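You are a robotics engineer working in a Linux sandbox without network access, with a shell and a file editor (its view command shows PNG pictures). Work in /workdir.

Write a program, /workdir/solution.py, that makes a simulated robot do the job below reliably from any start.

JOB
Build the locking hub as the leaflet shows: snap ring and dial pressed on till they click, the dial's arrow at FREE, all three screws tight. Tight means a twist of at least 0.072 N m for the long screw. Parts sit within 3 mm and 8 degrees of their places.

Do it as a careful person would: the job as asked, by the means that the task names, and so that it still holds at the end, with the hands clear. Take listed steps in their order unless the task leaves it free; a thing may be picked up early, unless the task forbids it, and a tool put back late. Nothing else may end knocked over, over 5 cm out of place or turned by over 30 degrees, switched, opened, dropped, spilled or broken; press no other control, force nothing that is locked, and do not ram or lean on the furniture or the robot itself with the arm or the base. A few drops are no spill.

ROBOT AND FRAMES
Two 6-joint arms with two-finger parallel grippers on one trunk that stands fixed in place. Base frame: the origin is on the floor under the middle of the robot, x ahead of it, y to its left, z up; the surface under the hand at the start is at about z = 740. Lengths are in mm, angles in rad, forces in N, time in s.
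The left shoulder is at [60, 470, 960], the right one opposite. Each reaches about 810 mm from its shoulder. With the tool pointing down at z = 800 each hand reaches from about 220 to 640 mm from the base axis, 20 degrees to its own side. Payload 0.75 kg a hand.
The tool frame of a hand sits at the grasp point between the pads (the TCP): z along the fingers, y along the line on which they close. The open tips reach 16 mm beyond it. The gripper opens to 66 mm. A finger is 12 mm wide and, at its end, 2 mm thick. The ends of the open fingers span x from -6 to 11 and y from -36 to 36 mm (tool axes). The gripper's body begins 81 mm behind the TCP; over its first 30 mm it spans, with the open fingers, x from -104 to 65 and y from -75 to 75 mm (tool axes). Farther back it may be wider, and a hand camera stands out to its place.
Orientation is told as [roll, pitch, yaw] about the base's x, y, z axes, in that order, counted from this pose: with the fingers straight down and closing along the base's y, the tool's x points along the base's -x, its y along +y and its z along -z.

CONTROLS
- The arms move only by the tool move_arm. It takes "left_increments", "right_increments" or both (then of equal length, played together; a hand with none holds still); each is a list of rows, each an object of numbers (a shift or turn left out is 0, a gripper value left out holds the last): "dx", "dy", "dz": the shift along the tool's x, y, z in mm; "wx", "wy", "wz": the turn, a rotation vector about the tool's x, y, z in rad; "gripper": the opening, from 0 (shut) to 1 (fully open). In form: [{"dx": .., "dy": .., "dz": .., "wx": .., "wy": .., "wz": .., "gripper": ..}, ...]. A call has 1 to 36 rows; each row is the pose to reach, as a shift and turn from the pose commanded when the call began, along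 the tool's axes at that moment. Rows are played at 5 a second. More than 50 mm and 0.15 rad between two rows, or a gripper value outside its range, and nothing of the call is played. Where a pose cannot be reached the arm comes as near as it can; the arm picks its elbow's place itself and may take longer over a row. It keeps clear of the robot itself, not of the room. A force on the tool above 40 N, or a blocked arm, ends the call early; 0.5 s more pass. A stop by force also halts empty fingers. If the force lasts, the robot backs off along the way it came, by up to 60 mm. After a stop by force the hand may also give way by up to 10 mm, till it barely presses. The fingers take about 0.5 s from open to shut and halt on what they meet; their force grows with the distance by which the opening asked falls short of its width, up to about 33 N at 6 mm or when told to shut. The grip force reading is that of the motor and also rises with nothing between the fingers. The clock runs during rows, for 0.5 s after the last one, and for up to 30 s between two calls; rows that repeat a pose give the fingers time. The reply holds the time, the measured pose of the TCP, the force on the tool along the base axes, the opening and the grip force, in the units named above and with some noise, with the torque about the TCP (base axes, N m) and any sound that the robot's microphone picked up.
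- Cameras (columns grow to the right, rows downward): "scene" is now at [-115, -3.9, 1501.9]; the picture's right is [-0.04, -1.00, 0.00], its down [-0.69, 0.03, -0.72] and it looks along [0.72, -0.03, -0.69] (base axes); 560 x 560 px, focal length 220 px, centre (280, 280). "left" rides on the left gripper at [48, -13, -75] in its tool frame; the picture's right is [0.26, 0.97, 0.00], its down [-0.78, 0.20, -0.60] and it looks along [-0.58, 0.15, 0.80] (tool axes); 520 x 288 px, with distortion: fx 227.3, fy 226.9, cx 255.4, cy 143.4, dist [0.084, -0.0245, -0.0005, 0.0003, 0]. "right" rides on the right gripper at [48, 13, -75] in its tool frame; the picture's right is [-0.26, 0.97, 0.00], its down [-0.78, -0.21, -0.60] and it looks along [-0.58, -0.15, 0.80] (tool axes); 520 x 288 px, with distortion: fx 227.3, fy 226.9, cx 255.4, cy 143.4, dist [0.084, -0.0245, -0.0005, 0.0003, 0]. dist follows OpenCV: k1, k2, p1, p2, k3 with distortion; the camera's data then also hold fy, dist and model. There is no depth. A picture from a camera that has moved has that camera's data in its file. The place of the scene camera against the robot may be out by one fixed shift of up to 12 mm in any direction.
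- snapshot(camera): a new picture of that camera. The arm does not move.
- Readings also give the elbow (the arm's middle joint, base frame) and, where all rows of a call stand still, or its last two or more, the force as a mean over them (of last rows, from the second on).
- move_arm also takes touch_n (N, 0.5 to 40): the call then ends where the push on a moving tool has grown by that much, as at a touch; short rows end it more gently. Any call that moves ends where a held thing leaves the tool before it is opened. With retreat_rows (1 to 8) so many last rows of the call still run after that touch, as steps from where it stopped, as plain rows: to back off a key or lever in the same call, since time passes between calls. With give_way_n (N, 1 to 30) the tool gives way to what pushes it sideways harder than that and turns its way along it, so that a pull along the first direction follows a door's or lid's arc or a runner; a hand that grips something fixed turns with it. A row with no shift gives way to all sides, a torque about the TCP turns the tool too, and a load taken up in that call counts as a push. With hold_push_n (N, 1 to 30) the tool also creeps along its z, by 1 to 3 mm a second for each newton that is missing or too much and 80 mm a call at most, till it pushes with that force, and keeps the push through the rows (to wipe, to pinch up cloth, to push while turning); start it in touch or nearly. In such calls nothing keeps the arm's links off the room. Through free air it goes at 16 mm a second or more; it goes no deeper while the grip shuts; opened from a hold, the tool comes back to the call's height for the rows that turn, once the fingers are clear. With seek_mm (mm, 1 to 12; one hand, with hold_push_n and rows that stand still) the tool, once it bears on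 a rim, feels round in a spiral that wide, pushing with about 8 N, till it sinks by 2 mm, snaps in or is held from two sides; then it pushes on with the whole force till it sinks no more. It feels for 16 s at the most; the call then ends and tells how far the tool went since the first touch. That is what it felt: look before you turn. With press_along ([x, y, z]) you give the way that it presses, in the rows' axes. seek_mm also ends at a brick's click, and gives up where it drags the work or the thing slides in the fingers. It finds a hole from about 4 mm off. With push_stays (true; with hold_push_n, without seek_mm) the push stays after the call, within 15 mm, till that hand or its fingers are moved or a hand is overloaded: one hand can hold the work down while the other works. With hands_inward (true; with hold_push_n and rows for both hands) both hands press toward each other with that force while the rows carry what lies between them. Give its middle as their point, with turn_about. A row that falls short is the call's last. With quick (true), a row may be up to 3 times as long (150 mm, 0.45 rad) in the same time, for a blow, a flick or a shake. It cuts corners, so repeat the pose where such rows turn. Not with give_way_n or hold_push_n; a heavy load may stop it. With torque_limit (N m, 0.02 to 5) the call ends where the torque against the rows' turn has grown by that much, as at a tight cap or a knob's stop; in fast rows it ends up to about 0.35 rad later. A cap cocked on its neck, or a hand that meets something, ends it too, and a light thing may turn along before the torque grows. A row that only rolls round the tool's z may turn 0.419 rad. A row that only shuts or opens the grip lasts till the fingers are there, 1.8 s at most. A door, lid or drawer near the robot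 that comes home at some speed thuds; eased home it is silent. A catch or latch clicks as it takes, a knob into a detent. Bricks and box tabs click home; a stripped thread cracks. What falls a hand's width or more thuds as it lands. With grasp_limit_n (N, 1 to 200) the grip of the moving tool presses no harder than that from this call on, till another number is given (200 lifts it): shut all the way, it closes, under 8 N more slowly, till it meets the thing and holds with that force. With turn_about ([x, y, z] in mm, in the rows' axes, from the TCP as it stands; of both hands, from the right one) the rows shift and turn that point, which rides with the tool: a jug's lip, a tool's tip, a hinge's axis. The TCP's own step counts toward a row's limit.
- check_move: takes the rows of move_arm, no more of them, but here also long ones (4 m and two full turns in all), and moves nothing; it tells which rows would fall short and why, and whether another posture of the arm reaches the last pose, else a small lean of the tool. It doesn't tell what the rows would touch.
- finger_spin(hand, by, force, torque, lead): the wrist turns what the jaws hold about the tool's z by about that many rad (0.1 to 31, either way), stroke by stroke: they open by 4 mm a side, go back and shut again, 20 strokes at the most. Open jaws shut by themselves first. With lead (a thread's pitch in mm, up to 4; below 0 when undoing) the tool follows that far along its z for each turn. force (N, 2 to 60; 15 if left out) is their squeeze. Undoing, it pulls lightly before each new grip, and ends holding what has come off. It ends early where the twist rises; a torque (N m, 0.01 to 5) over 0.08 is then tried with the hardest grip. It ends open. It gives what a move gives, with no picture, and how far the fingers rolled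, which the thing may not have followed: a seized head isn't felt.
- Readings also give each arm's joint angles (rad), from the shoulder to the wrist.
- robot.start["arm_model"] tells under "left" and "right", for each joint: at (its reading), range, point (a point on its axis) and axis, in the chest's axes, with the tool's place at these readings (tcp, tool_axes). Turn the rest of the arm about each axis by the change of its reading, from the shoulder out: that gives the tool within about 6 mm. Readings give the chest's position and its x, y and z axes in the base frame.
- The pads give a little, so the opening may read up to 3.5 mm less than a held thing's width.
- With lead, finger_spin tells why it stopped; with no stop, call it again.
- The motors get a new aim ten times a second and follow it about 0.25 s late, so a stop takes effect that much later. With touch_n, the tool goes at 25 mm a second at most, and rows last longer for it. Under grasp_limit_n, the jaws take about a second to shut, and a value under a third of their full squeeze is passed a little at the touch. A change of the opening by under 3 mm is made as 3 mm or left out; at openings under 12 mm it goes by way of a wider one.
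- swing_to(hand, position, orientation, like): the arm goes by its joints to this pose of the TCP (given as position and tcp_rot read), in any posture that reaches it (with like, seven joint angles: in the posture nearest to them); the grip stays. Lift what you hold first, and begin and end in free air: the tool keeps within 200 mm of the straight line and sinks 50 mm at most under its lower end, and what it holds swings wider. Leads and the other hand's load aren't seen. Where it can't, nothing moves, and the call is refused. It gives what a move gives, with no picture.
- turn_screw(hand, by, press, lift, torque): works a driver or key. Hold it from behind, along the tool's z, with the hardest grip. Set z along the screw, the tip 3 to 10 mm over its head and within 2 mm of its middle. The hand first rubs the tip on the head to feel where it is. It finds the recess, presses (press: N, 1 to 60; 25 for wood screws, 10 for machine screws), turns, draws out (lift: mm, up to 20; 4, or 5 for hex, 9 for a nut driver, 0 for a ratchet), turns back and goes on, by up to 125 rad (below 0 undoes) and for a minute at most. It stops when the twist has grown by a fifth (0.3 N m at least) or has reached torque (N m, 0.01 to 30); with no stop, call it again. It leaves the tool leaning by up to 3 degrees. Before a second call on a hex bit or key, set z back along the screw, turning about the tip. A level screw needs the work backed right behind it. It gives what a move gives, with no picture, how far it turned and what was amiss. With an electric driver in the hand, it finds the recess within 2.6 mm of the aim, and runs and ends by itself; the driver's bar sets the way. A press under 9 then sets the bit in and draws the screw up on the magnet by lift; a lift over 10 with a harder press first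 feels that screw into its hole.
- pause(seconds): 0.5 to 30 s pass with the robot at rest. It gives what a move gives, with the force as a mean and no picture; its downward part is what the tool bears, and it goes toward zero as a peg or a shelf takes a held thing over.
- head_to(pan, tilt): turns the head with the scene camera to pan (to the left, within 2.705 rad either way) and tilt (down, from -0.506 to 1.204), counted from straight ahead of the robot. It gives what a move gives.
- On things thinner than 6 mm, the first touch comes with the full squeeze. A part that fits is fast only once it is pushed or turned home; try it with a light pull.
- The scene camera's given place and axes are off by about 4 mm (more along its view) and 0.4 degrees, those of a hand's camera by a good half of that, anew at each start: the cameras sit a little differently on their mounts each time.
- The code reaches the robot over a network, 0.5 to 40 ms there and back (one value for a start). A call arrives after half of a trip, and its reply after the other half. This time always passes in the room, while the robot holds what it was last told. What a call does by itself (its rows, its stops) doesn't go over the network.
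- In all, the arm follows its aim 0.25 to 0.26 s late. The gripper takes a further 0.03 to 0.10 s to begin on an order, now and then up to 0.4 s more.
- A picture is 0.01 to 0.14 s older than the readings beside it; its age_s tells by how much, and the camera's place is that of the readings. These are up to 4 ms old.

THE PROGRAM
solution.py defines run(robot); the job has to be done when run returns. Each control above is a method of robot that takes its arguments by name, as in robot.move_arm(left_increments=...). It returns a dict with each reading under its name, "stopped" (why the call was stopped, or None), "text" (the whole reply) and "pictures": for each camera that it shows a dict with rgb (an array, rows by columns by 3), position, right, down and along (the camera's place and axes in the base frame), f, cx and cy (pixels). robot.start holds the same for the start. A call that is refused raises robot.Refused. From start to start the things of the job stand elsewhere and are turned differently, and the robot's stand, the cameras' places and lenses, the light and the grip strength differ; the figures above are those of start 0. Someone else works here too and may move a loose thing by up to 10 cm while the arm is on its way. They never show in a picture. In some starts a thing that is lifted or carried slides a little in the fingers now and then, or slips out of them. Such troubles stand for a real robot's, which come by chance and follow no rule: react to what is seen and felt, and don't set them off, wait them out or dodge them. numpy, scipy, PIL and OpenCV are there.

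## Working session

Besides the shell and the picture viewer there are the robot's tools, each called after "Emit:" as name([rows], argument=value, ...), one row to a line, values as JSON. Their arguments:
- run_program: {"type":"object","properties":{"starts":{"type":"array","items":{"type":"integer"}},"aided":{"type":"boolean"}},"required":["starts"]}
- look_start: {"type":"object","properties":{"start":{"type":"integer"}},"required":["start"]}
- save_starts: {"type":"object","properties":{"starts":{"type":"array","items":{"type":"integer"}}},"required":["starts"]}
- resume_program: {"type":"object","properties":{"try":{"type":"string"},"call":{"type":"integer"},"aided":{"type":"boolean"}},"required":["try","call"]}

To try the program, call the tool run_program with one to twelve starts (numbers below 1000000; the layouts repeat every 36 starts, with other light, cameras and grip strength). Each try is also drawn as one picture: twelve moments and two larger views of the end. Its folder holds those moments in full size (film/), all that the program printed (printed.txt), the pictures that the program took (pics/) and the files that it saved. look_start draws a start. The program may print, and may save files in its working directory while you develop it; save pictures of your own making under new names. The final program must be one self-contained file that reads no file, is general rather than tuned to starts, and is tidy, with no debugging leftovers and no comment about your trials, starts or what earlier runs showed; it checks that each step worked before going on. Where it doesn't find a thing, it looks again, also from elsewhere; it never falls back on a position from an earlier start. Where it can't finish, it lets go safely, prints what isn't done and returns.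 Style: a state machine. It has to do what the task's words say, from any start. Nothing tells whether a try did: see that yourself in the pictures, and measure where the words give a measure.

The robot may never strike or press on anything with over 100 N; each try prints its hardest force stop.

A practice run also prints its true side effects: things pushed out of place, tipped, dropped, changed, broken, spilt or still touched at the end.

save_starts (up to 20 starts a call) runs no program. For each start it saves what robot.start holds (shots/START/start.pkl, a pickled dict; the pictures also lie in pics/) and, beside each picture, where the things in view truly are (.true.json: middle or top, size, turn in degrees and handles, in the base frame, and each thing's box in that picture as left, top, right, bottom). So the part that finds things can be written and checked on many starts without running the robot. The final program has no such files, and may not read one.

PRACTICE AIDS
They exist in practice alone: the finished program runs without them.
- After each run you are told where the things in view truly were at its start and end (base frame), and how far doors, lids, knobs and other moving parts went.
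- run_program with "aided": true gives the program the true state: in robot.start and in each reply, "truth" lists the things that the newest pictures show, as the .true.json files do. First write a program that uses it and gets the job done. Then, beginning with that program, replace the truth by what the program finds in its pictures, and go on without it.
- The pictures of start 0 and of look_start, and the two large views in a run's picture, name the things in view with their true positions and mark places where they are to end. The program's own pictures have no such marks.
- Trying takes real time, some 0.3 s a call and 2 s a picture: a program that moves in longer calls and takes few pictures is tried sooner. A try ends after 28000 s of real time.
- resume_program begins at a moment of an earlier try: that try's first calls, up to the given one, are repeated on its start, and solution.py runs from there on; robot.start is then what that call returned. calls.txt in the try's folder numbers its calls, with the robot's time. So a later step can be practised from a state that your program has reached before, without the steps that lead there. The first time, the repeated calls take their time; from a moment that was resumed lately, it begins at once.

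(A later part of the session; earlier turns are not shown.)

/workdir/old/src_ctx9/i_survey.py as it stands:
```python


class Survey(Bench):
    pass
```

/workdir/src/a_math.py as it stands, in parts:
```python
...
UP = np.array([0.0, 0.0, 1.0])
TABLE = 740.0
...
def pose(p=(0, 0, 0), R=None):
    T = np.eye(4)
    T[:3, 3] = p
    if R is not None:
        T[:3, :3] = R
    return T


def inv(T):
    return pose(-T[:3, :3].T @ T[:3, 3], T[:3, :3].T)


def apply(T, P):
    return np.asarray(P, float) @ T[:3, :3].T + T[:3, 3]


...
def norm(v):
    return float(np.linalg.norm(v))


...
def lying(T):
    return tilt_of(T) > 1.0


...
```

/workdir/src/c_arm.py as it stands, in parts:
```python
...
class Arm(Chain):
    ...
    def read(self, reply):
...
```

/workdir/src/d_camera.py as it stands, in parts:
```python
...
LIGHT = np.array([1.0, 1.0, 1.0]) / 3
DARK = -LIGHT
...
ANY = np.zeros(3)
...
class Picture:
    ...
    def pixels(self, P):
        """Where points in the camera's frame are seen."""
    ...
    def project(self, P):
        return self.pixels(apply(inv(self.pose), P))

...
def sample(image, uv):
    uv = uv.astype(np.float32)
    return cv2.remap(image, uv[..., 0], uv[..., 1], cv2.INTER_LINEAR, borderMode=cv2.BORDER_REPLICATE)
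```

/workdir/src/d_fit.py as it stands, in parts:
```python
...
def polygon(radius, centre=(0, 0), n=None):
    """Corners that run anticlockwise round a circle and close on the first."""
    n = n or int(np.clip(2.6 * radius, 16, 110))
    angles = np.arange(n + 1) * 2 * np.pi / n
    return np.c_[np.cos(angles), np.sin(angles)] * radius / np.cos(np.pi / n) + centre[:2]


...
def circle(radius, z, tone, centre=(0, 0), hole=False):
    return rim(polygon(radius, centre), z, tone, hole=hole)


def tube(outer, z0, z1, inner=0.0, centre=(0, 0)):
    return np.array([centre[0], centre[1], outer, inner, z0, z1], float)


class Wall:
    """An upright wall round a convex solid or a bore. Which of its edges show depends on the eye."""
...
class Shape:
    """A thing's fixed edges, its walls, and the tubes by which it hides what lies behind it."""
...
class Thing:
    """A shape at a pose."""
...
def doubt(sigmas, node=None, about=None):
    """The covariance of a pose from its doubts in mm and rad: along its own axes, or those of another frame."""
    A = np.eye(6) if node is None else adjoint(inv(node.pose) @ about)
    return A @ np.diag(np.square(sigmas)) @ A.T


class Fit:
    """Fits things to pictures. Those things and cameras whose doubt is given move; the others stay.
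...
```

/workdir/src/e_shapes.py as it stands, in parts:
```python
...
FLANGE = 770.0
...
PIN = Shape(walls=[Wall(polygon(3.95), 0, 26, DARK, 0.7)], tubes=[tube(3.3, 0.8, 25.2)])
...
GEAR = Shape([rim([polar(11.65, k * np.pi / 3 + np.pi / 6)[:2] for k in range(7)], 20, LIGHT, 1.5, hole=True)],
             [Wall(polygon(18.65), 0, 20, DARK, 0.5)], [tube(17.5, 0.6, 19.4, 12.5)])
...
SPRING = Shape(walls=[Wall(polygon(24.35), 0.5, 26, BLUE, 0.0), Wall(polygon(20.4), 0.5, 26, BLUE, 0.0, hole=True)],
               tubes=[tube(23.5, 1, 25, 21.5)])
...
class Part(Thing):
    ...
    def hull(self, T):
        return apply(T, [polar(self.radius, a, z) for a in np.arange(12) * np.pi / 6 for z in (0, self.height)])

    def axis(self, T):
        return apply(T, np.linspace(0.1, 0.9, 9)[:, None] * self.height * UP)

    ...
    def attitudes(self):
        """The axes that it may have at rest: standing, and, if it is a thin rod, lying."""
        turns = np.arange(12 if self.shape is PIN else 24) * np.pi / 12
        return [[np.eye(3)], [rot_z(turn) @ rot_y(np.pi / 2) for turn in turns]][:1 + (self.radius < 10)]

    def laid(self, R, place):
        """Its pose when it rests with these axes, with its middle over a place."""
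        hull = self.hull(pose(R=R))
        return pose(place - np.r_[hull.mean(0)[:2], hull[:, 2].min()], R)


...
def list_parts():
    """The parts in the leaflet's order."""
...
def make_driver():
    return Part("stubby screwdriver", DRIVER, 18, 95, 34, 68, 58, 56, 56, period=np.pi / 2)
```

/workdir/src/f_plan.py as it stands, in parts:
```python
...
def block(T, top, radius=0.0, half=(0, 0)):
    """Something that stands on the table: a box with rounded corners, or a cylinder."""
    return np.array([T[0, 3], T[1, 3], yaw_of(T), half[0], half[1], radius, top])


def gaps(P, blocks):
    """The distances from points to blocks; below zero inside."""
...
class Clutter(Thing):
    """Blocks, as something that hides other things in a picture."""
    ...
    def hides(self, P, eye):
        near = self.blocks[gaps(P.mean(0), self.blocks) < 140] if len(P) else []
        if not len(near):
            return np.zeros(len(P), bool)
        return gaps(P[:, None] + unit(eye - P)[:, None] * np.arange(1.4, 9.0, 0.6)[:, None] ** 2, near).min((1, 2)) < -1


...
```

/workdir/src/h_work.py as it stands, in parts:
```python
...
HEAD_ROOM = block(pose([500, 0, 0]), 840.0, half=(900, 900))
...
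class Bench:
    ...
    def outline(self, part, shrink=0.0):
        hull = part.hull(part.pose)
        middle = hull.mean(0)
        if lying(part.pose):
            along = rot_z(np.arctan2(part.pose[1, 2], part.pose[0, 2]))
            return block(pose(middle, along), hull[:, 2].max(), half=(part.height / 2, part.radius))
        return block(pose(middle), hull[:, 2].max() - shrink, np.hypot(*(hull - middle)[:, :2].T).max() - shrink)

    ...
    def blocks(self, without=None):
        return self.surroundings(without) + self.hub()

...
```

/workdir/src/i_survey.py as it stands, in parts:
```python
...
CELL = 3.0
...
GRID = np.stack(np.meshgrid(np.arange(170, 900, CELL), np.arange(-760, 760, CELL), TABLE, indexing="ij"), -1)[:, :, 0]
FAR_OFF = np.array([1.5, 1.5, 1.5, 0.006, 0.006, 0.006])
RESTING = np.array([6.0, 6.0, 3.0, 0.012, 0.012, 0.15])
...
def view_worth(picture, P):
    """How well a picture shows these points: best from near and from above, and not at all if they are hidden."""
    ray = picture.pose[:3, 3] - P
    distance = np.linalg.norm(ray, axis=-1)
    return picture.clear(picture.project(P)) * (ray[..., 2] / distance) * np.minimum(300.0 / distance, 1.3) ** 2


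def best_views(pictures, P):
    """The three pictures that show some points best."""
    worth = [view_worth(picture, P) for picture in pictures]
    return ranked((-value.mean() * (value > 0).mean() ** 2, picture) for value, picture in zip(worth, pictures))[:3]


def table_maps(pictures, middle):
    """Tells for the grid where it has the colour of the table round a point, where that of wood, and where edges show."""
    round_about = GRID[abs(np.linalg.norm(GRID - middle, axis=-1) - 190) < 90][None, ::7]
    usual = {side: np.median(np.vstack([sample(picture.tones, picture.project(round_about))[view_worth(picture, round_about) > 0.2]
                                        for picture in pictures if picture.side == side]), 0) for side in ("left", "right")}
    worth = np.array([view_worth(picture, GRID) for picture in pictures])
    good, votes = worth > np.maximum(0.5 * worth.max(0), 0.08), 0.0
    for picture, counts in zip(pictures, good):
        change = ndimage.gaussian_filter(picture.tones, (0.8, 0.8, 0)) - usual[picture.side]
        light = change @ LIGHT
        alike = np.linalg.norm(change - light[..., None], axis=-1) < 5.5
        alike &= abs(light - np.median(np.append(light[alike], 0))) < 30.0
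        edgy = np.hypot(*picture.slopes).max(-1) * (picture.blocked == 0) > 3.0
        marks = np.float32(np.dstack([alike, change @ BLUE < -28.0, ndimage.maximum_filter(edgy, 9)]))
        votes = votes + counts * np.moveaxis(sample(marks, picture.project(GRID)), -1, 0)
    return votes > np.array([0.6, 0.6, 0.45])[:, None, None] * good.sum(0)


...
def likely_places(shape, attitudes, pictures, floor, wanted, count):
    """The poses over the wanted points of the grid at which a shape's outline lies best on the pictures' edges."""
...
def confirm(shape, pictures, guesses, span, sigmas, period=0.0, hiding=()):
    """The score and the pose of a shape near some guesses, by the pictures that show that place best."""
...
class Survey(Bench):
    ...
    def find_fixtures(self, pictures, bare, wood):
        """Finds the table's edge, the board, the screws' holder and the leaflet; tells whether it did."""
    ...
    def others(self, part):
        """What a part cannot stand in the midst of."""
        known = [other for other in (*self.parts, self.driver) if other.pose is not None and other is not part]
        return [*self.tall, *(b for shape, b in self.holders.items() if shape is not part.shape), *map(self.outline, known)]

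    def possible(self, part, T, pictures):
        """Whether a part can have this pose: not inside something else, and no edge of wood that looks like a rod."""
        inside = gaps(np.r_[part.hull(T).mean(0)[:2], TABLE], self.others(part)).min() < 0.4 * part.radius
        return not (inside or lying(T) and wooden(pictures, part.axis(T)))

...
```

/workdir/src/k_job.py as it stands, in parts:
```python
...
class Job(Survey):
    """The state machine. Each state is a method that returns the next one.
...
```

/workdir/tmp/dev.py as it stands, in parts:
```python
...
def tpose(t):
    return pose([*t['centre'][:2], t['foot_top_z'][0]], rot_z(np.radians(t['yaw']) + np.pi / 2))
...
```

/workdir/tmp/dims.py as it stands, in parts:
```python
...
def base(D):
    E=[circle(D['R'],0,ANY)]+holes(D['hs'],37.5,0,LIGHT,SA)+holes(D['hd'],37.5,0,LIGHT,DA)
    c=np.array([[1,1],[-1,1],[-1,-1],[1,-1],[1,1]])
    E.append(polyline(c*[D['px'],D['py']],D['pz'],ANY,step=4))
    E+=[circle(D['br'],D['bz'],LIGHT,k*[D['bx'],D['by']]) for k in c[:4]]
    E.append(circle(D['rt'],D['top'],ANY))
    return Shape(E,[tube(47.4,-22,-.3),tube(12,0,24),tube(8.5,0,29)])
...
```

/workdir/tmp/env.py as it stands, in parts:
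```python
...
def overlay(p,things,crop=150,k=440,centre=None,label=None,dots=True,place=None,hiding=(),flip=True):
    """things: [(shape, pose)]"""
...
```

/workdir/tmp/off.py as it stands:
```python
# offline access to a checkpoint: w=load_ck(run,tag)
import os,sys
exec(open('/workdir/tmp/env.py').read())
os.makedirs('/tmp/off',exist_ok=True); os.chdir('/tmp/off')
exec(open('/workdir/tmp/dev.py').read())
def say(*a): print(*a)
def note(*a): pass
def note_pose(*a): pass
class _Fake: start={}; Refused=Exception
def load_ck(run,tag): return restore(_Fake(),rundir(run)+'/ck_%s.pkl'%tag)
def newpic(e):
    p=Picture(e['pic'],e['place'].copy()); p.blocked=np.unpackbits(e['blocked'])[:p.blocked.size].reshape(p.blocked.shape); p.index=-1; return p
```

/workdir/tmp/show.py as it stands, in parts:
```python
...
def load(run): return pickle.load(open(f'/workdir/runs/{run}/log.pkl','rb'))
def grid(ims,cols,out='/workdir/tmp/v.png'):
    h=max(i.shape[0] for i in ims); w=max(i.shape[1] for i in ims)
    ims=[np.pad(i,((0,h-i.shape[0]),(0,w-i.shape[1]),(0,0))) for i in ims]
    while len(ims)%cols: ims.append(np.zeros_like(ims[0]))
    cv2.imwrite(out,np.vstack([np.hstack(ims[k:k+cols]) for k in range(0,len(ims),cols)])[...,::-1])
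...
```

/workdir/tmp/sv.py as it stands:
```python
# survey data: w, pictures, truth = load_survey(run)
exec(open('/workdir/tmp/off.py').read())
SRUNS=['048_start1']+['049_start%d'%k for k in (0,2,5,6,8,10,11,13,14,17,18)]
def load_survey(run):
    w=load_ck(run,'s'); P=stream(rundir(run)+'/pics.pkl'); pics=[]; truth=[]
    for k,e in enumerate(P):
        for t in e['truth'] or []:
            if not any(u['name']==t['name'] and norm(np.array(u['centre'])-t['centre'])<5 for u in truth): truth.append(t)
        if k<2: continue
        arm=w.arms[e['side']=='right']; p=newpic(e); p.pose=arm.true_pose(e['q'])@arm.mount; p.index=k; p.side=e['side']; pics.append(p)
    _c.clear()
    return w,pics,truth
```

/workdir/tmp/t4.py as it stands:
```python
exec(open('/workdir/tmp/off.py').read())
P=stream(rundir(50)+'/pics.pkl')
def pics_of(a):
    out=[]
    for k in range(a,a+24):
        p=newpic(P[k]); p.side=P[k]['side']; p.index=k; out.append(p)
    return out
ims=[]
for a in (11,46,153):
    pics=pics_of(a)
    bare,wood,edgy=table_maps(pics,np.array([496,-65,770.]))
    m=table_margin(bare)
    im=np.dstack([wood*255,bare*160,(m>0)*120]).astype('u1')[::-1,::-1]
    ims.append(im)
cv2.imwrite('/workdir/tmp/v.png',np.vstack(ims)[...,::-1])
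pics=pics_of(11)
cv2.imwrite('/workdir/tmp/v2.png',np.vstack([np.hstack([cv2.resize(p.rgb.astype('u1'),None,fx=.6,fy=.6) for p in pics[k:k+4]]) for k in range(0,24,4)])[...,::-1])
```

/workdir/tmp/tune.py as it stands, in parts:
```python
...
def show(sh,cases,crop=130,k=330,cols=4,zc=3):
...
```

View /workdir/tmp/v.png

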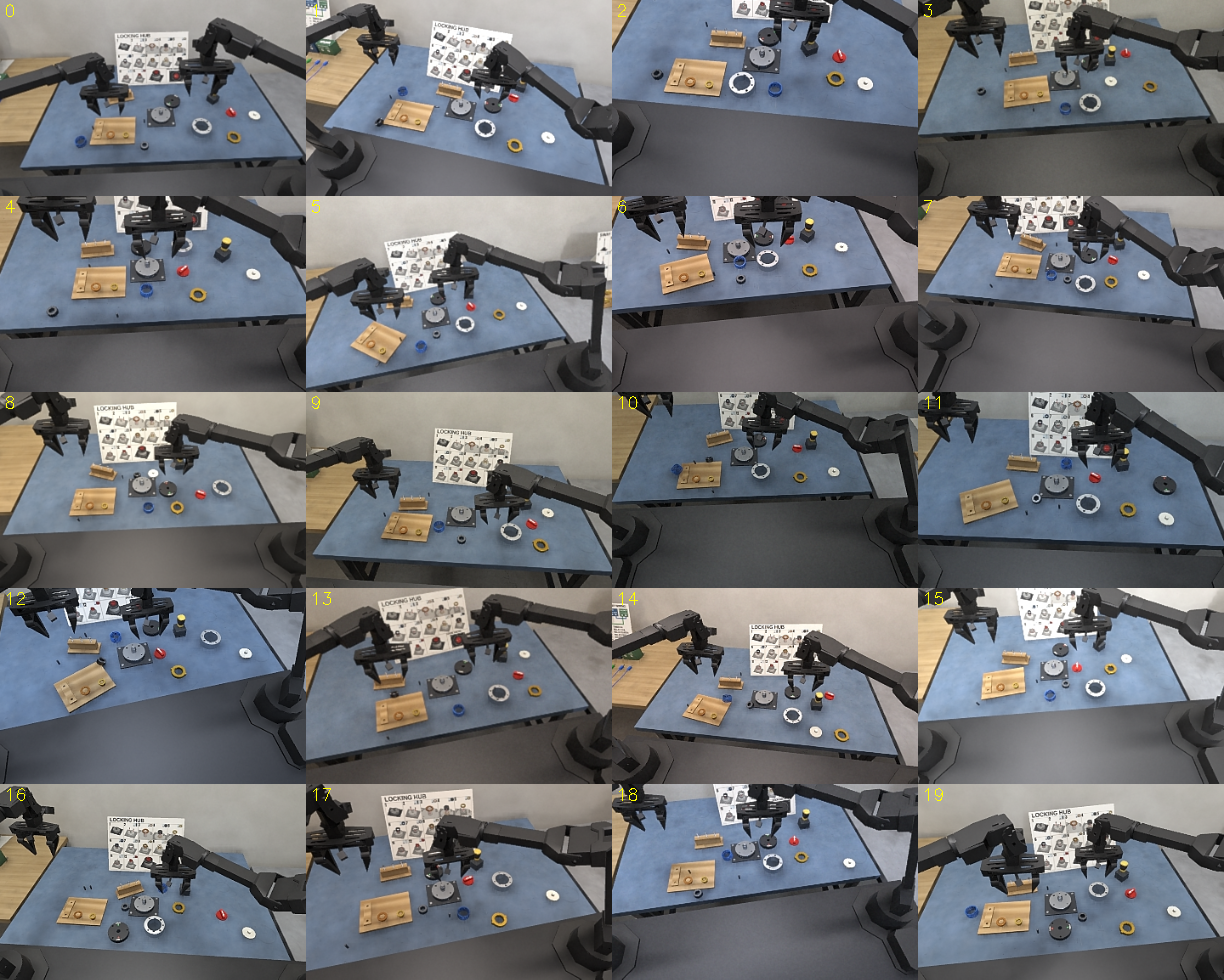

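```bash
cd /workdir && python3 - <<'EOF'
p='/workdir/src/i_survey.py'; s=open(p).read()
old=s[s.index("def table_maps"):s.index("    worth = np.array([view_worth(picture, GRID)")]
new='''def table_colour(pictures, middle):
    """The commonest colour of the table round a point, as one camera sees it."""
    P = GRID[::4, ::4][np.linalg.norm((GRID[::4, ::4] - middle) / [200, 450, 1e3], np.inf, -1) < 1]
    worth = np.array([view_worth(picture, P) for picture in pictures])
    tones = np.array([sample(picture.tones, picture.project(P[None]))[0] for picture in pictures])
    tones = tones[worth.argmax(0), np.arange(len(P))][worth.max(0) > 0.2]
    alike = cdist(*[tones - 0.8 * (tones @ LIGHT)[:, None]] * 2) < 4.0
    return np.median(tones[alike[alike.sum(1).argmax()]], 0)


def table_maps(pictures, middle):
    """Tells for the grid where it has the colour of the table round a point, where that of wood, and where edges show."""
    usual = {side: table_colour([picture for picture in pictures if picture.side == side], middle) for side in ("left", "right")}
'''
s=s.replace(old,new)
s=s.replace('''        return [*self.tall, *(b for shape, b in self.holders.items() if shape is not part.shape), *map(self.outline, known)]''','''        holders = [holder for shape, holder in self.holders.items() if shape is not part.shape]
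        return [block(self.base.pose, FLANGE + 33, 14), *self.tall, *holders, *map(self.outline, known)]''')
open(p,'w').write(s)
EOF
python3 tmp/t4.py; cat > tmp/t5.py <<'EOF'
exec(open('/workdir/tmp/sv.py').read())
AT=pickle.load(open('/workdir/tmp/alltruth.pkl','rb'))
ims=[]
for r,lay,shape in (('049_start2',2,PIN),('049_start5',5,PIN),('049_start6',6,PIN),('049_start8',8,PIN),('049_start13',13,GEAR),('049_start14',14,SPRING)):
    old,pics,truth=load_survey(r); w=load_ck(r,'found')
    ps=[p for p in w.parts if p.shape is shape]
    ts=[t for t in AT[lay][1] if t['name']==ps[0].name]
    print(r,'base',w.base.pose[:2,3],[(t['centre'],t['tilt']) for t in ts],[None if p.pose is None else (np.round(p.pose[:3,3]),round(p.score,2)) for p in ps])
    row=[]
    for p in ps:
        if p.pose is not None and min(norm(p.hull(p.pose).mean(0)-t['centre']) for t in ts)>12:
            for v in best_views(pics,p.hull(p.pose))[:3]: row.append(overlay(v,[(shape,p.pose)],60,200,label='%d false'%lay))
    for t in ts:
        if all(p.pose is None or norm(p.hull(p.pose).mean(0)-t['centre'])>12 for p in ps):
            c=np.array(t['centre'],float)
            for v in best_views(pics,c[None]+np.eye(3))[:3]: row.append(overlay(v,[],60,200,centre=c,label='%d missed'%lay))
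    ims+=(row+[np.zeros((200,200,3),'u1')]*6)[:6]
grid(ims,6,'/workdir/tmp/v2.png')
EOF
python3 tmp/t5.py
```

```text
049_start2 base [446.75  88.56] [([393.0, 91.0, 761.0], 0), ([602.0, 339.0, 753.0], 0)] [(array([604., 343., 741.]), 0.98), (array([473.,  62., 746.]), 0.77)]
049_start5 base [497.95  -9.18] [([387.0, 155.0, 765.0], 0), ([299.0, 250.0, 744.0], 90)] [(array([388., 160., 753.]), 0.94), (array([503., -13., 770.]), 0.83)]
049_start6 base [545.92  33.22] [([571.0, 341.0, 753.0], 0), ([428.0, 141.0, 753.0], 0)] [(array([572., 341., 742.]), 0.96), (array([551.,  38., 769.]), 0.81)]
049_start8 base [445.97  36.54] [([511.0, 138.0, 753.0], 0), ([271.0, 319.0, 753.0], 0)] [(array([513., 140., 740.]), 0.64), (array([ 400., -403.,  740.]), 0.51)]
049_start13 base [496.19 -62.36] [([482.0, 151.0, 757.0], 28)] [(array([ 648., -594.,  741.]), 0.62)]
049_start14 base [492.81  86.5 ] [([465.0, 279.0, 763.0], 29)] [None]
```

View /workdir/tmp/v.png

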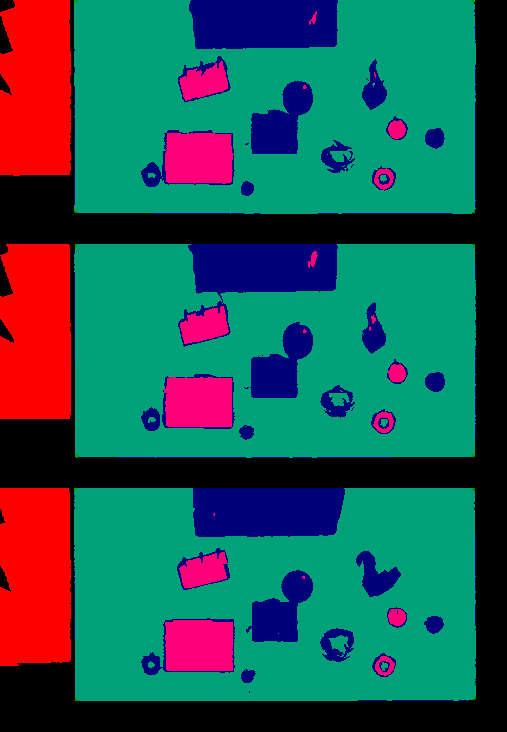

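View /workdir/tmp/v2.png

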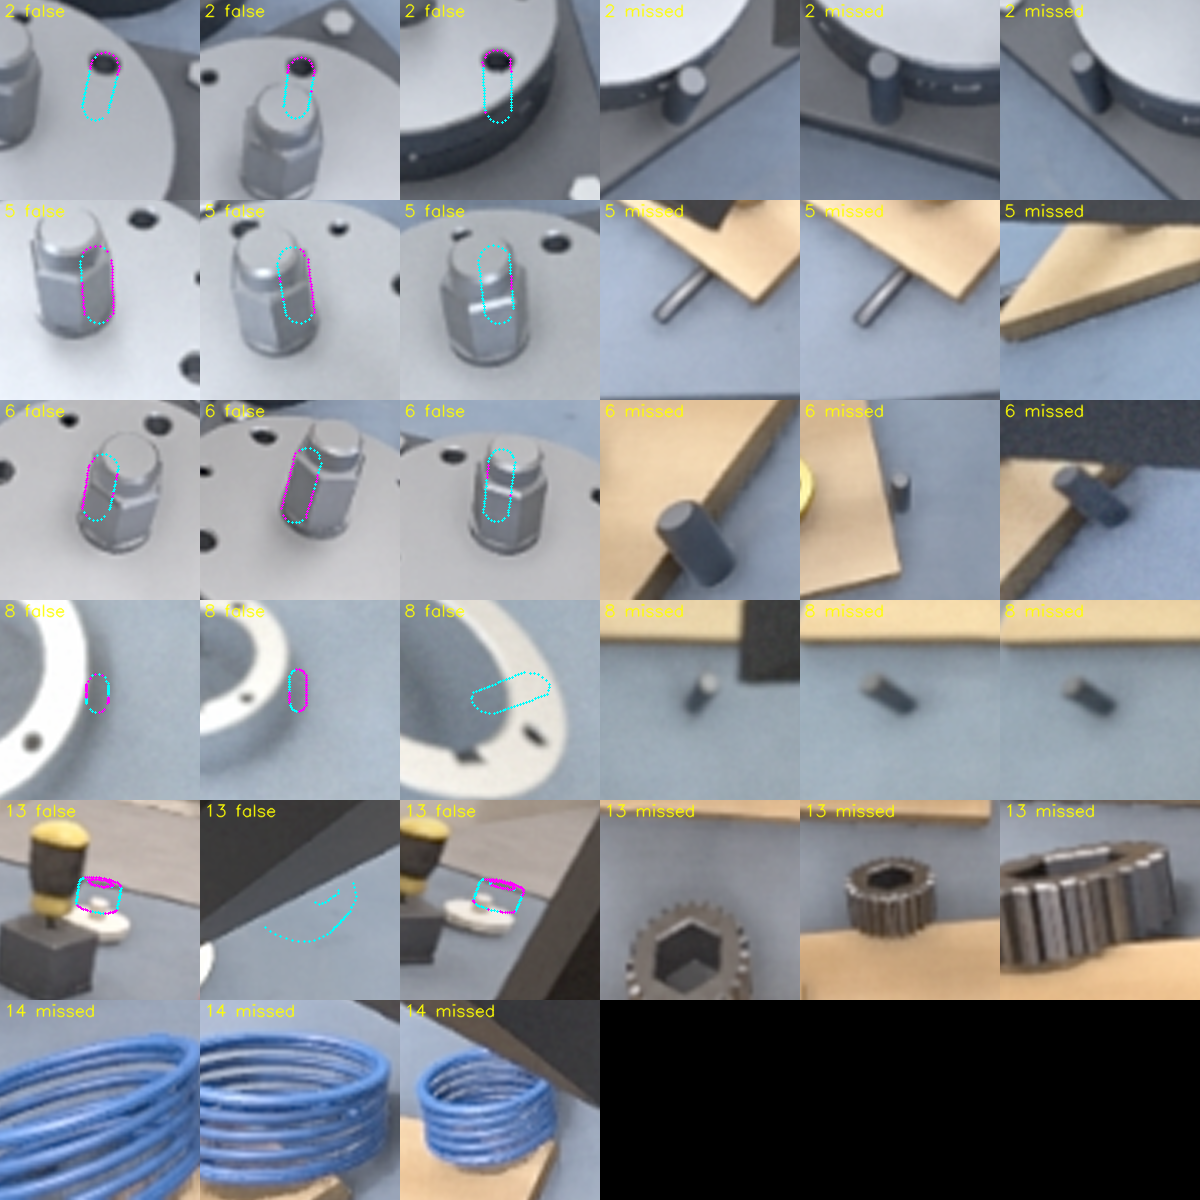

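```bash
cd /workdir && cat >> tmp/sv.py <<'EOF'
AT=pickle.load(open('/workdir/tmp/alltruth.pkl','rb'))
def fresh(r):
    """a new Job with fixtures found; pictures; full truth; offset of the world"""
    old,pics,truth=load_survey(r)
    w=Job.__new__(Job); w.arms=old.arms; w.base=old.base; w.sightings=old.sightings
    w.parts, w.driver, w.fitted = list_parts(), make_driver(), []
    w.floors, w.holders, w.tall = [], {}, [HEAD_ROOM]; w.setbacks, w.chance = 0, np.random.default_rng(0); w.stores={}; w.ghosts=[]
    w.part=w.move=w.attempt=None; w.post=np.zeros(3)
    bare,wood,edgy=table_maps(pics,w.base.pose[:3,3]); ok=w.find_fixtures(pics,bare,wood)
    truth=AT[int(r.split('start')[1])][1]
    OFF=np.r_[w.found[0][:2,3]-tpose([t for t in truth if t['name']=='gear board'][0])[:2,3],0]
    return w,pics,edgy,truth,OFF
EOF
cat > tmp/t6.py <<'EOF'
exec(open('/workdir/tmp/sv.py').read())
def say(*a): pass
for r,shape in (('049_start2',PIN),('049_start5',PIN),('049_start6',PIN),('049_start8',PIN),('049_start13',GEAR),('049_start14',SPRING)):
    w,pics,edgy,truth,OFF=fresh(r); f=load_ck(r,'found')
    for p,q in zip((*w.parts,w.driver),(*f.parts,f.driver)):
        if p.shape is not shape: p.pose=q.pose
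    part=[p for p in w.parts if p.shape is shape][0]; ts=[np.array(t['centre'])+OFF for t in truth if t['name']==part.name]
    grounds, to_edge = w.grounds(), CELL * ndimage.distance_transform_edt(~edgy)
    floor = GRID + UP * np.where(gaps(GRID - UP, grounds) < 0, grounds[:, 6] - TABLE, 0).max(-1, keepdims=True)
    wanted = w.area & (to_edge < part.radius) & (gaps(GRID, w.others(part)).min(-1) > 0.5 * part.radius)
    print(r,ts)
    for c in ts:
        i,j=np.unravel_index(np.linalg.norm((GRID-c)[...,:2],axis=-1).argmin(),wanted.shape); print('  wanted',wanted[i,j],'area',w.area[i,j],'to_edge',to_edge[i,j])
    for axes in part.attitudes():
        places=likely_places(part.shape,[part.laid(R,np.zeros(3)) for R in axes],pics,floor,wanted,14)
        for T in places:
            s,S=confirm(part.shape,pics,[T],9,RESTING,part.period,[Clutter(w.blocks(part))])
            d=min(norm(part.hull(T).mean(0)-c) for c in ts)
            print('    ',len(axes),np.round(T[:3,3]),'%.2f'%s,'TRUE %.0f'%d if d<25 else '','' if w.possible(part,S,pics) else 'impossible',end=';')
        print()
EOF
python3 tmp/t6.py
```

```text
049_start2 [array([396.03,  95.95, 761.  ]), array([605.03, 343.95, 753.  ])]
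  wanted True area True to_edge 0.0
  wanted True area True to_edge 0.0
     1 [602. 344. 740.] 0.98 TRUE 3 ;     1 [605. 344. 740.] 0.98 TRUE 0 ;     1 [395.  95. 748.] 0.49 TRUE 1 ;     1 [371. 389. 758.] 0.42  ;     1 [ 380. -322.  740.] 0.38  impossible;     1 [482.  53. 748.] 0.77  ;     1 [ 548. -100.  740.] 0.43  ;     1 [527. -52. 740.] 0.24  ;     1 [329. 443. 740.] 0.54  impossible;     1 [ 509. -118.  740.] 0.46  ;     1 [356. 422. 740.] 0.34  ;     1 [488. 155. 748.] 0.46  ;     1 [260. 398. 740.] 0.19  ;     1 [530. 110. 740.] 0.21  impossible;
     12 [388. 221. 744.] 0.77  ;     12 [624. 338. 744.] 0.60 TRUE 11 ;     12 [340. 221. 744.] 0.77  ;     12 [263. 388. 744.] 0.79  impossible;     12 [266. 271. 744.] 0.79  impossible;     12 [307. 374. 756.] 0.42  impossible;     12 [286. 374. 756.] 0.45  impossible;     12 [266. 226. 744.] 0.44  ;     12 [338.   7. 744.] 0.48  impossible;     12 [331. 374. 756.] 0.46  impossible;     12 [574. 677. 744.] 0.57  impossible;     12 [360. 482. 744.] 0.37  ;     12 [266. 340. 744.] 0.78  impossible;     12 [388.  84. 752.] 0.65 TRUE 9 ;
049_start5 [array([388.42, 158.88, 765.  ]), array([300.42, 253.88, 744.  ])]
  wanted True area True to_edge 0.0
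  wanted True area True to_edge 0.0
     1 [392. 161. 752.] 0.94 TRUE 4 ;     1 [308. 248. 740.] 0.40 TRUE 13 ;     1 [509. 320. 740.] 0.29  ;     1 [329. 281. 740.] 0.30  ;     1 [530. -46. 748.] 0.73  ;     1 [479. 299. 758.] 0.32  ;     1 [548. -76. 748.] 0.33  ;     1 [530.  32. 748.] 0.31  ;     1 [419. 338. 758.] 0.33  ;     1 [ 389. -190.  740.] 0.24  ;     1 [638. 236. 752.] 0.72  ;     1 [659. 224. 752.] 0.00  impossible;     1 [674. 215. 740.] 0.02  ;     1 [ 491. -448.  740.] 0.45  ;
     12 [385. 161. 756.] 0.44 TRUE 13 ;     12 [605. 220. 744.] 0.83  impossible;     12 [466. 292. 756.] 0.54  impossible;     12 [404. 336. 756.] 0.45  impossible;     12 [442. 308. 756.] 0.51  impossible;     12 [ 781. -610.  744.] 0.26  ;     12 [602. 181. 744.] 0.68  ;     12 [ 720. -601.  744.] 0.55  ;     12 [599. 154. 744.] 0.65  impossible;     12 [310. 244. 744.] 0.58 TRUE 3 ;     12 [596. 130. 744.] 0.65  impossible;     12 [694. 575. 744.] 0.48  ;     12 [344. 299. 744.] 0.42  ;     12 [319. 206. 744.] 0.84  impossible;
049_start6 [array([572.86, 338.98, 753.  ]), array([429.86, 138.98, 753.  ])]
  wanted True area True to_edge 0.0
  wanted True area True to_edge 0.0
     1 [572. 341. 740.] 0.96 TRUE 2 ;     1 [425. 140. 740.] 0.66 TRUE 5 ;     1 [482. 368. 740.] 0.22  ;     1 [590. 101. 748.] 0.49  ;     1 [ 467. -133.  740.] 0.68  impossible;     1 [443. 359. 740.] 0.24  ;     1 [503.  59. 748.] 0.35  ;     1 [533.  80. 748.] 0.21  ;     1 [626. 305. 740.] 0.57  ;     1 [ 653. -259.  740.] 0.14  ;     1 [584.   2. 748.] 0.63  ;     1 [ 596. -253.  740.] 0.49  ;     1 [ 494. -442.  740.] 0.47  impossible;     1 [398. 311. 758.] 0.37  ;
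     12 [421. 137. 744.] 0.46 TRUE 10 impossible;     12 [436. 353. 744.] 0.79  impossible;     12 [472. 362. 744.] 0.72  impossible;     12 [589. 332. 744.] 0.54 TRUE 10 ;     12 [397. 344. 744.] 0.71  impossible;     12 [382. 341. 744.] 0.81  impossible;     12 [355. 335. 744.] 0.68  impossible;     12 [386. 295. 756.] 0.55  impossible;     12 [430. 246. 756.] 0.46  impossible;     12 [362. 298. 744.] 0.76  impossible;     12 [365. 283. 744.] 0.76  impossible;     12 [418. 332. 756.] 0.45  impossible;     12 [368. 259. 744.] 0.42  impossible;     12 [572. 214. 744.] 0.86  impossible;
049_start8 [array([512.18, 139.28, 753.  ]), array([272.18, 320.28, 753.  ])]
  wanted True area True to_edge 0.0
  wanted True area True to_edge 0.0
     1 [512. 140. 740.] 0.64 TRUE 1 ;     1 [269. 320. 740.] 0.51 TRUE 3 ;     1 [ 404. -403.  740.] 0.51  ;     1 [ 614. -196.  740.] 0.18  ;     1 [368. 368. 740.] 0.28  ;     1 [389. 164. 740.] 0.26  ;     1 [551. 320. 740.] 0.27  ;     1 [473.  80. 748.] 0.32  ;     1 [401. 335. 758.] 0.36  ;     1 [422. 371. 740.] 0.38  ;     1 [ 623. -166.  740.] 0.00  ;     1 [353. 164. 740.] 0.28  ;     1 [308. 164. 740.] 0.29  ;     1 [ 437. -319.  740.] 0.14  ;
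     12 [320. 322. 756.] 0.49  impossible;     12 [502. 137. 744.] 0.44 TRUE 9 ;     12 [266. 315. 744.] 0.45 TRUE 11 ;     12 [334. 323. 756.] 0.35  impossible;     12 [ 620. -200.  744.] 0.41  ;     12 [394. 323. 756.] 0.30  impossible;     12 [509.  71. 752.] 0.31  impossible;     12 [595. 626. 744.] 0.57  impossible;     12 [360. 293. 756.] 0.20  impossible;     12 [500. -23. 752.] 0.48  impossible;     12 [ 397. -403.  744.] 0.47  ;     12 [346. 368. 744.] 0.34  ;     12 [637. 626. 744.] 0.50  impossible;     12 [530. 292. 744.] 0.47  impossible;
049_start13 [array([483.26, 151.9 , 757.  ])]
  wanted True area True to_edge 0.0
     1 [ 707. -391.  740.] 0.28  ;     1 [485. 155. 740.] 0.50 TRUE 8 ;     1 [ 656. -382.  740.] 0.19  ;     1 [ 749. -397.  740.] 0.22  ;     1 [461. 155. 752.] 0.37 TRUE 23 ;     1 [ 656. -598.  740.] 0.62  ;     1 [ 581. -520.  740.] 0.18  ;     1 [ 635. -598.  740.] 0.45  ;     1 [ 683. -589.  740.] 0.32  ;     1 [ 728. -583.  740.] 0.24  ;     1 [ 596. -391.  740.] 0.23  ;     1 [ 707. -538.  740.] 0.16  ;     1 [521. 227. 740.] 0.13  ;     1 [ 548. -145.  740.] 0.18  impossible;
049_start14 [array([463.32, 279.67, 763.  ])]
  wanted True area True to_edge 0.0
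     1 [467. 290. 740.] 0.30 TRUE 15 ;     1 [677. 584. 740.] 0.24  ;     1 [767. 587. 740.] 0.12  ;     1 [752. 587. 740.] 0.13  ;     1 [386. 497. 740.] 0.05  ;     1 [641. 230. 740.] 0.05  ;     1 [ 569. -217.  740.] 0.17  ;     1 [ 533. -214.  740.] 0.06  ;     1 [488. 290. 740.] 0.20  ;     1 [ 770. -259.  740.] 0.05  ;     1 [ 314. -223.  740.] 0.12  ;     1 [581. 200. 740.] 0.07  ;     1 [623. 323. 740.] 0.03  ;     1 [ 344. -232.  740.] 0.13  ;
```

```bash
cd /workdir && cat > tmp/t7.py <<'EOF'
# pin candidates with features
exec(open('/workdir/tmp/sv.py').read())
def say(*a): pass
PIN2 = Shape(walls=[Wall(polygon(3.95), 0, 26, DARK, 0.7, top=False)], edges=[circle(3.4,26,ANY)], tubes=[tube(3.3, 0.8, 25.2)])
PIN3 = Shape(walls=[Wall(polygon(3.95), 0, 26, DARK, 0.7, brow=LIGHT)], tubes=[tube(3.3, 0.8, 25.2)])
rows=[]
for r in [SRUNS[int(k)] for k in sys.argv[1].split(',')]:
    w,pics,edgy,truth,OFF=fresh(r); f=load_ck(r,'found'); shape=PIN
    for p,q in zip((*w.parts,w.driver),(*f.parts,f.driver)):
        if p.shape is not shape: p.pose=q.pose
    usual = {side: table_colour([p for p in pics if p.side == side], w.base.pose[:3,3]) for side in ("left", "right")}
    part=w.parts[0]; ts=[(np.array(t['centre'])+OFF,t['tilt']>45) for t in truth if t['name']==part.name]
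    grounds, to_edge = w.grounds(), CELL * ndimage.distance_transform_edt(~edgy)
    floor = GRID + UP * np.where(gaps(GRID - UP, grounds) < 0, grounds[:, 6] - TABLE, 0).max(-1, keepdims=True)
    wanted = w.area & (to_edge < part.radius) & (gaps(GRID, w.others(part)).min(-1) > 0.5 * part.radius)
    cl=Clutter(w.blocks(part))
    for axes in part.attitudes():
        places=likely_places(part.shape,[part.laid(R,np.zeros(3)) for R in axes],pics,floor,wanted,20)
        for rank,T in enumerate(places):
            s,S=confirm(part.shape,pics,[T],9,RESTING,part.period,[cl])
            true=any(norm(part.hull(S).mean(0)-c)<7 and ly==lying(S) for c,ly in ts)
            P=part.axis(S); worth=[view_worth(p,P)*~cl.hides(P,p.pose[:3,3]) for p in pics]
            order=np.argsort([-v.mean() for v in worth])[:7]; views=[pics[k] for k in order if worth[k].mean()>0.1]
            feats=[]
            for sh in (PIN,PIN2,PIN3):
                th=Thing(sh,S); d={th:doubt(RESTING,th,pose(S[:3,3])),**{v:doubt(FAR_OFF,v,S) for v in views}}
                fit=Fit([th],views,d,(3,2),hiding=[cl]); n=len(sh.outline(1e3*UP+300.))
                feats.append([(fit.matches[v,th].merit/n,fit.matches[v,th].seen/n) if (v,th) in fit.matches else (0,0) for v in views])
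                if sh is PIN:
                    Q=part.axis(fit.poses[th])
                    cols=[np.median(sample(v.tones,v.pixels(apply(inv(fit.poses[v]),Q))[None])[0],0)-usual[v.side] for v in views]
            rows.append(dict(run=r,rank=rank,lying=lying(S),true=true,pose=S,s=s,ok=w.possible(part,S,pics),worth=[worth[k].mean() for k in order],feats=feats,cols=np.array(cols)))
pickle.dump(rows,open('/workdir/tmp/pins_%s.pkl'%sys.argv[1][0],'wb'))
EOF
export OMP_NUM_THREADS=1 OPENBLAS_NUM_THREADS=1
python3 tmp/t7.py 0,1,2,3,4,5 & python3 tmp/t7.py 6,7,8,9,10,11; wait
cat > tmp/t8.py <<'EOF'
import pickle,numpy as np
np.set_printoptions(precision=2,suppress=True,linewidth=220)
R=pickle.load(open('/workdir/tmp/pins_0.pkl','rb'))+pickle.load(open('/workdir/tmp/pins_6.pkl','rb'))
def sc(r,k,n=5,least=3): 
    f=np.array(r['feats'][k][:n]).reshape(-1,2); return f[:,0].sum()/max(f[:,1].sum(),least)
for r in R:
    if r['true'] or (r['ok'] and sc(r,0)>0.5):
        c=r['cols'][:5].reshape(-1,3)
        print(r['run'][9:],'T' if r['true'] else '-','L' if r['lying'] else 'S',r['rank'],np.round(r['pose'][:3,3]),'%.2f'%r['s'],np.array([sc(r,k) for k in range(3)]),'light',np.round(c.mean(1)).astype(int),'blue',np.round(c[:,2]-c[:,0]).astype(int))
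EOF
python3 tmp/t8.py
```

```text
1 T S 0 [436. 508. 738.] 0.97 [0.97 0.88 0.92] light [-49 -46 -44] blue [-2 -2  0]
1 T S 1 [436. 508. 738.] 0.97 [0.97 0.88 0.92] light [-49 -46 -44] blue [-2 -2  0]
1 - S 6 [ 640. -166.  739.] 0.59 [0.51 0.47 0.44] light [-54 -47 -46 -45 -54] blue [-4 -4 -5 -5 -6]
1 - L 0 [434. 504. 742.] 0.73 [0.73 0.68 0.65] light [-14 -47 -46] blue [-9 -2  4]
1 T L 1 [434. 244. 744.] 0.93 [0.95 0.97 0.95] light [ 3 -3 -5 -2  7] blue [-11 -10  -9 -10 -10]
1 - L 3 [503. 173. 751.] 0.63 [0.61 0.58 0.54] light [-66 -44 -47 -64 -56] blue [-18  -9 -30 -24 -23]
1 - L 13 [499.  73. 750.] 0.61 [0.54 0.51 0.49] light [-20 -29 -23 -27 -23] blue [-10 -12 -12 -13 -11]
0 T S 0 [466.  19. 740.] 0.87 [0.85 0.88 0.85] light [-57 -53 -59 -48 -55] blue [ 1  1  0 -3  1]
0 T S 1 [430. 261. 752.] 0.86 [0.79 0.77 0.76] light [-45 -59 -31] blue [-29 -16 -12]
2 T S 0 [604. 343. 741.] 0.98 [0.91 0.82 0.82] light [-51 -52 -54 -53 -60] blue [ 1  0  5 -1  8]
2 T S 1 [604. 343. 741.] 0.98 [0.92 0.82 0.83] light [-51 -52 -54 -53 -60] blue [ 1  0  5 -1  8]
2 T S 2 [395.  95. 748.] 0.49 [0.55 0.68 0.59] light [-57 -57 -57 -79 -62] blue [-7  3  1 -5  0]
2 - S 11 [487. 154. 747.] 0.46 [0.51 0.49 0.44] light [-23 -28 -15 -26 -25] blue [-12 -13 -12  -8 -11]
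2 - L 1 [626. 338. 745.] 0.60 [0.54 0.53 0.51] light [-31  -7 -54  -7 -60] blue [-6  0  5  1  8]
5 T S 0 [388. 160. 753.] 0.94 [0.96 0.94 0.92] light [-35 -54 -47 -47 -38] blue [ -8  -3 -21 -21 -32]
5 - L 6 [602. 186. 746.] 0.68 [0.68 0.71 0.68] light [-30 -22 -33 -28 -21] blue [-15 -36 -35 -29 -26]
5 T L 9 [308. 243. 745.] 0.58 [0.42 0.42 0.42] light [-20 -24] blue [-3 -3]
6 T S 0 [572. 341. 742.] 0.96 [0.98 0.92 0.92] light [-46 -48 -55 -58 -47] blue [ 2 -4  1  2 -8]
6 T S 1 [426. 141. 740.] 0.66 [0.7  0.65 0.68] light [-56 -58 -53 -54 -62] blue [  0 -10   1  -1  -8]
6 - S 11 [ 600. -251.  742.] 0.49 [0.53 0.51 0.46] light [-63 -50 -35 -53 -35] blue [-5 -5 -4 -4 -8]
6 - L 3 [592. 333. 746.] 0.54 [0.61 0.59 0.58] light [ -4   0 -55 -61  -2] blue [-8  1  1  2  1]
8 T S 0 [513. 140. 740.] 0.64 [0.66 0.62 0.6 ] light [-50  -6 -45 -47 -59] blue [  3 -10   2   3   2]
8 T S 1 [271. 317. 739.] 0.51 [0.49 0.5  0.46] light [-47 -48 -51 -56] blue [ 2  1  2 -2]
10 T S 0 [459. 333. 755.] 0.99 [0.99 0.93 0.94] light [-40 -38 -48 -41 -48] blue [-33 -33 -30 -27 -29]
10 T S 1 [293. 229. 742.] 0.89 [0.91 0.9  0.88] light [-48 -49 -50] blue [-6 -2 -5]
10 - S 7 [ 586. -249.  740.] 0.61 [0.61 0.59 0.54] light [-55 -39 -33] blue [-8 -9 -8]
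11 T S 0 [356. 185. 740.] 0.72 [0.71 0.73 0.72] light [ -4 -44 -49 -52 -57] blue [-11   1   1  -4   0]
11 T S 1 [387.  66. 740.] 0.93 [0.9  0.93 0.88] light [-47 -52 -54 -45 -45] blue [ 2 -1  2 -5  1]
11 - S 6 [608. 179. 753.] 0.59 [0.6  0.55 0.52] light [ -5 -12 -30 -32 -24] blue [-44 -43 -42 -42 -39]
11 - S 10 [ 632. -168.  740.] 0.53 [0.53 0.49 0.47] light [-41 -38 -48 -49 -53] blue [-5 -4 -6 -7 -7]
11 - L 9 [575. 166. 747.] 0.44 [0.53 0.55 0.53] light [-12  -7 -29 -40 -34] blue [ -2  -5 -19 -35 -26]
11 - L 11 [570. 182. 745.] 0.59 [0.61 0.61 0.59] light [-24 -13 -28 -28 -29] blue [-25 -10 -29 -33 -22]
11 - L 12 [598. 164. 746.] 0.45 [0.54 0.55 0.54] light [-11 -11 -29 -43 -35] blue [ -2  -5 -19 -35 -28]
11 - L 15 [569. 170. 745.] 0.74 [0.65 0.67 0.64] light [-14 -24 -29 -29 -27] blue [ -9 -25 -17 -29 -33]
11 - L 17 [ 665. -174.  747.] 0.55 [0.51 0.47 0.46] light [-22 -18   3 -16 -19] blue [ -2  -4 -18  -3  -4]
13 T S 0 [530.  41. 741.] 0.94 [0.95 0.95 0.91] light [-58 -52 -49 -56 -55] blue [-3  0  4  2  0]
13 T S 1 [280. 179. 741.] 0.69 [0.58 0.62 0.59] light [-54 -45 -52] blue [-5 -7  0]
13 - S 2 [474. 139. 752.] 0.61 [0.55 0.62 0.54] light [-56 -41 -49 -52 -41] blue [-21 -18 -13 -15 -19]
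13 - S 3 [465. 159. 752.] 0.58 [0.52 0.5  0.49] light [-55 -48 -49 -47 -31] blue [-25 -18 -16 -18 -37]
13 - S 5 [479. 138. 742.] 0.65 [0.62 0.61 0.55] light [-40 -56 -45 -48 -44] blue [-19 -21  -6 -14 -14]
13 - L 19 [ 634. -421.  744.] 0.56 [0.53 0.5  0.47] light [-30 -38 -45] blue [-10  -3  -3]
14 T S 0 [669. 252. 742.] 1.00 [0.96 0.9  0.88] light [-51 -57 -49 -52 -51] blue [-2 -1 -2 -3 -2]
14 T S 1 [670. 252. 742.] 1.00 [0.96 0.9  0.88] light [-51 -57 -49 -52 -51] blue [-2 -1 -2 -3 -2]
14 T S 2 [670. 252. 741.] 0.99 [0.96 0.9  0.89] light [-51 -57 -49 -52 -51] blue [-2 -1 -2 -3 -2]
14 T S 3 [670. 252. 741.] 1.00 [0.96 0.9  0.88] light [-51 -57 -49 -52 -51] blue [-2 -1 -2 -3 -2]
14 T S 4 [400. 474. 740.] 0.90 [0.9  0.85 0.85] light [-49 -50 -43 -44] blue [-24 -15 -21 -21]
14 - L 0 [667. 250. 745.] 0.64 [0.56 0.59 0.56] light [ -5 -51 -51 -53   5] blue [ -1  -3   1  -1 -31]
14 - L 9 [396. 475. 745.] 0.59 [0.54 0.53 0.51] light [-12 -47   9  11] blue [ -2 -17 -30 -30]
14 - L 17 [544.  31. 751.] 0.58 [0.68 0.63 0.61] light [-18 -30 -27 -22 -30] blue [-11 -11 -11 -11 -10]
14 - L 19 [444. 279. 756.] 0.63 [0.53 0.55 0.56] light [-18 -10 -29 -55  -5] blue [ 20  31 -28 -15   9]
17 T S 0 [325. -73. 741.] 0.93 [0.94 0.95 0.93] light [-46 -48 -44 -50] blue [1 2 1 3]
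17 T S 1 [276. 313. 740.] 0.97 [0.65 0.63 0.64] light [-52 -46 -11] blue [ 0  1 -2]
17 - L 1 [273. 305. 745.] 0.54 [0.54 0.45 0.47] light [ -2 -51 -47] blue [-1  1  1]
18 T S 0 [405. 251. 754.] 0.82 [0.74 0.75 0.73] light [-47 -52 -46 -55] blue [-38 -44 -37 -37]
18 T S 1 [348.  33. 741.] 0.73 [0.85 0.85 0.84] light [-48 -51 -51 -54 -52] blue [-3  0  1  2  2]
18 - L 12 [552. 175. 746.] 0.49 [0.52 0.52 0.49] light [-24 -26 -35 -26 -26] blue [ -6 -29 -33 -22 -17]
```

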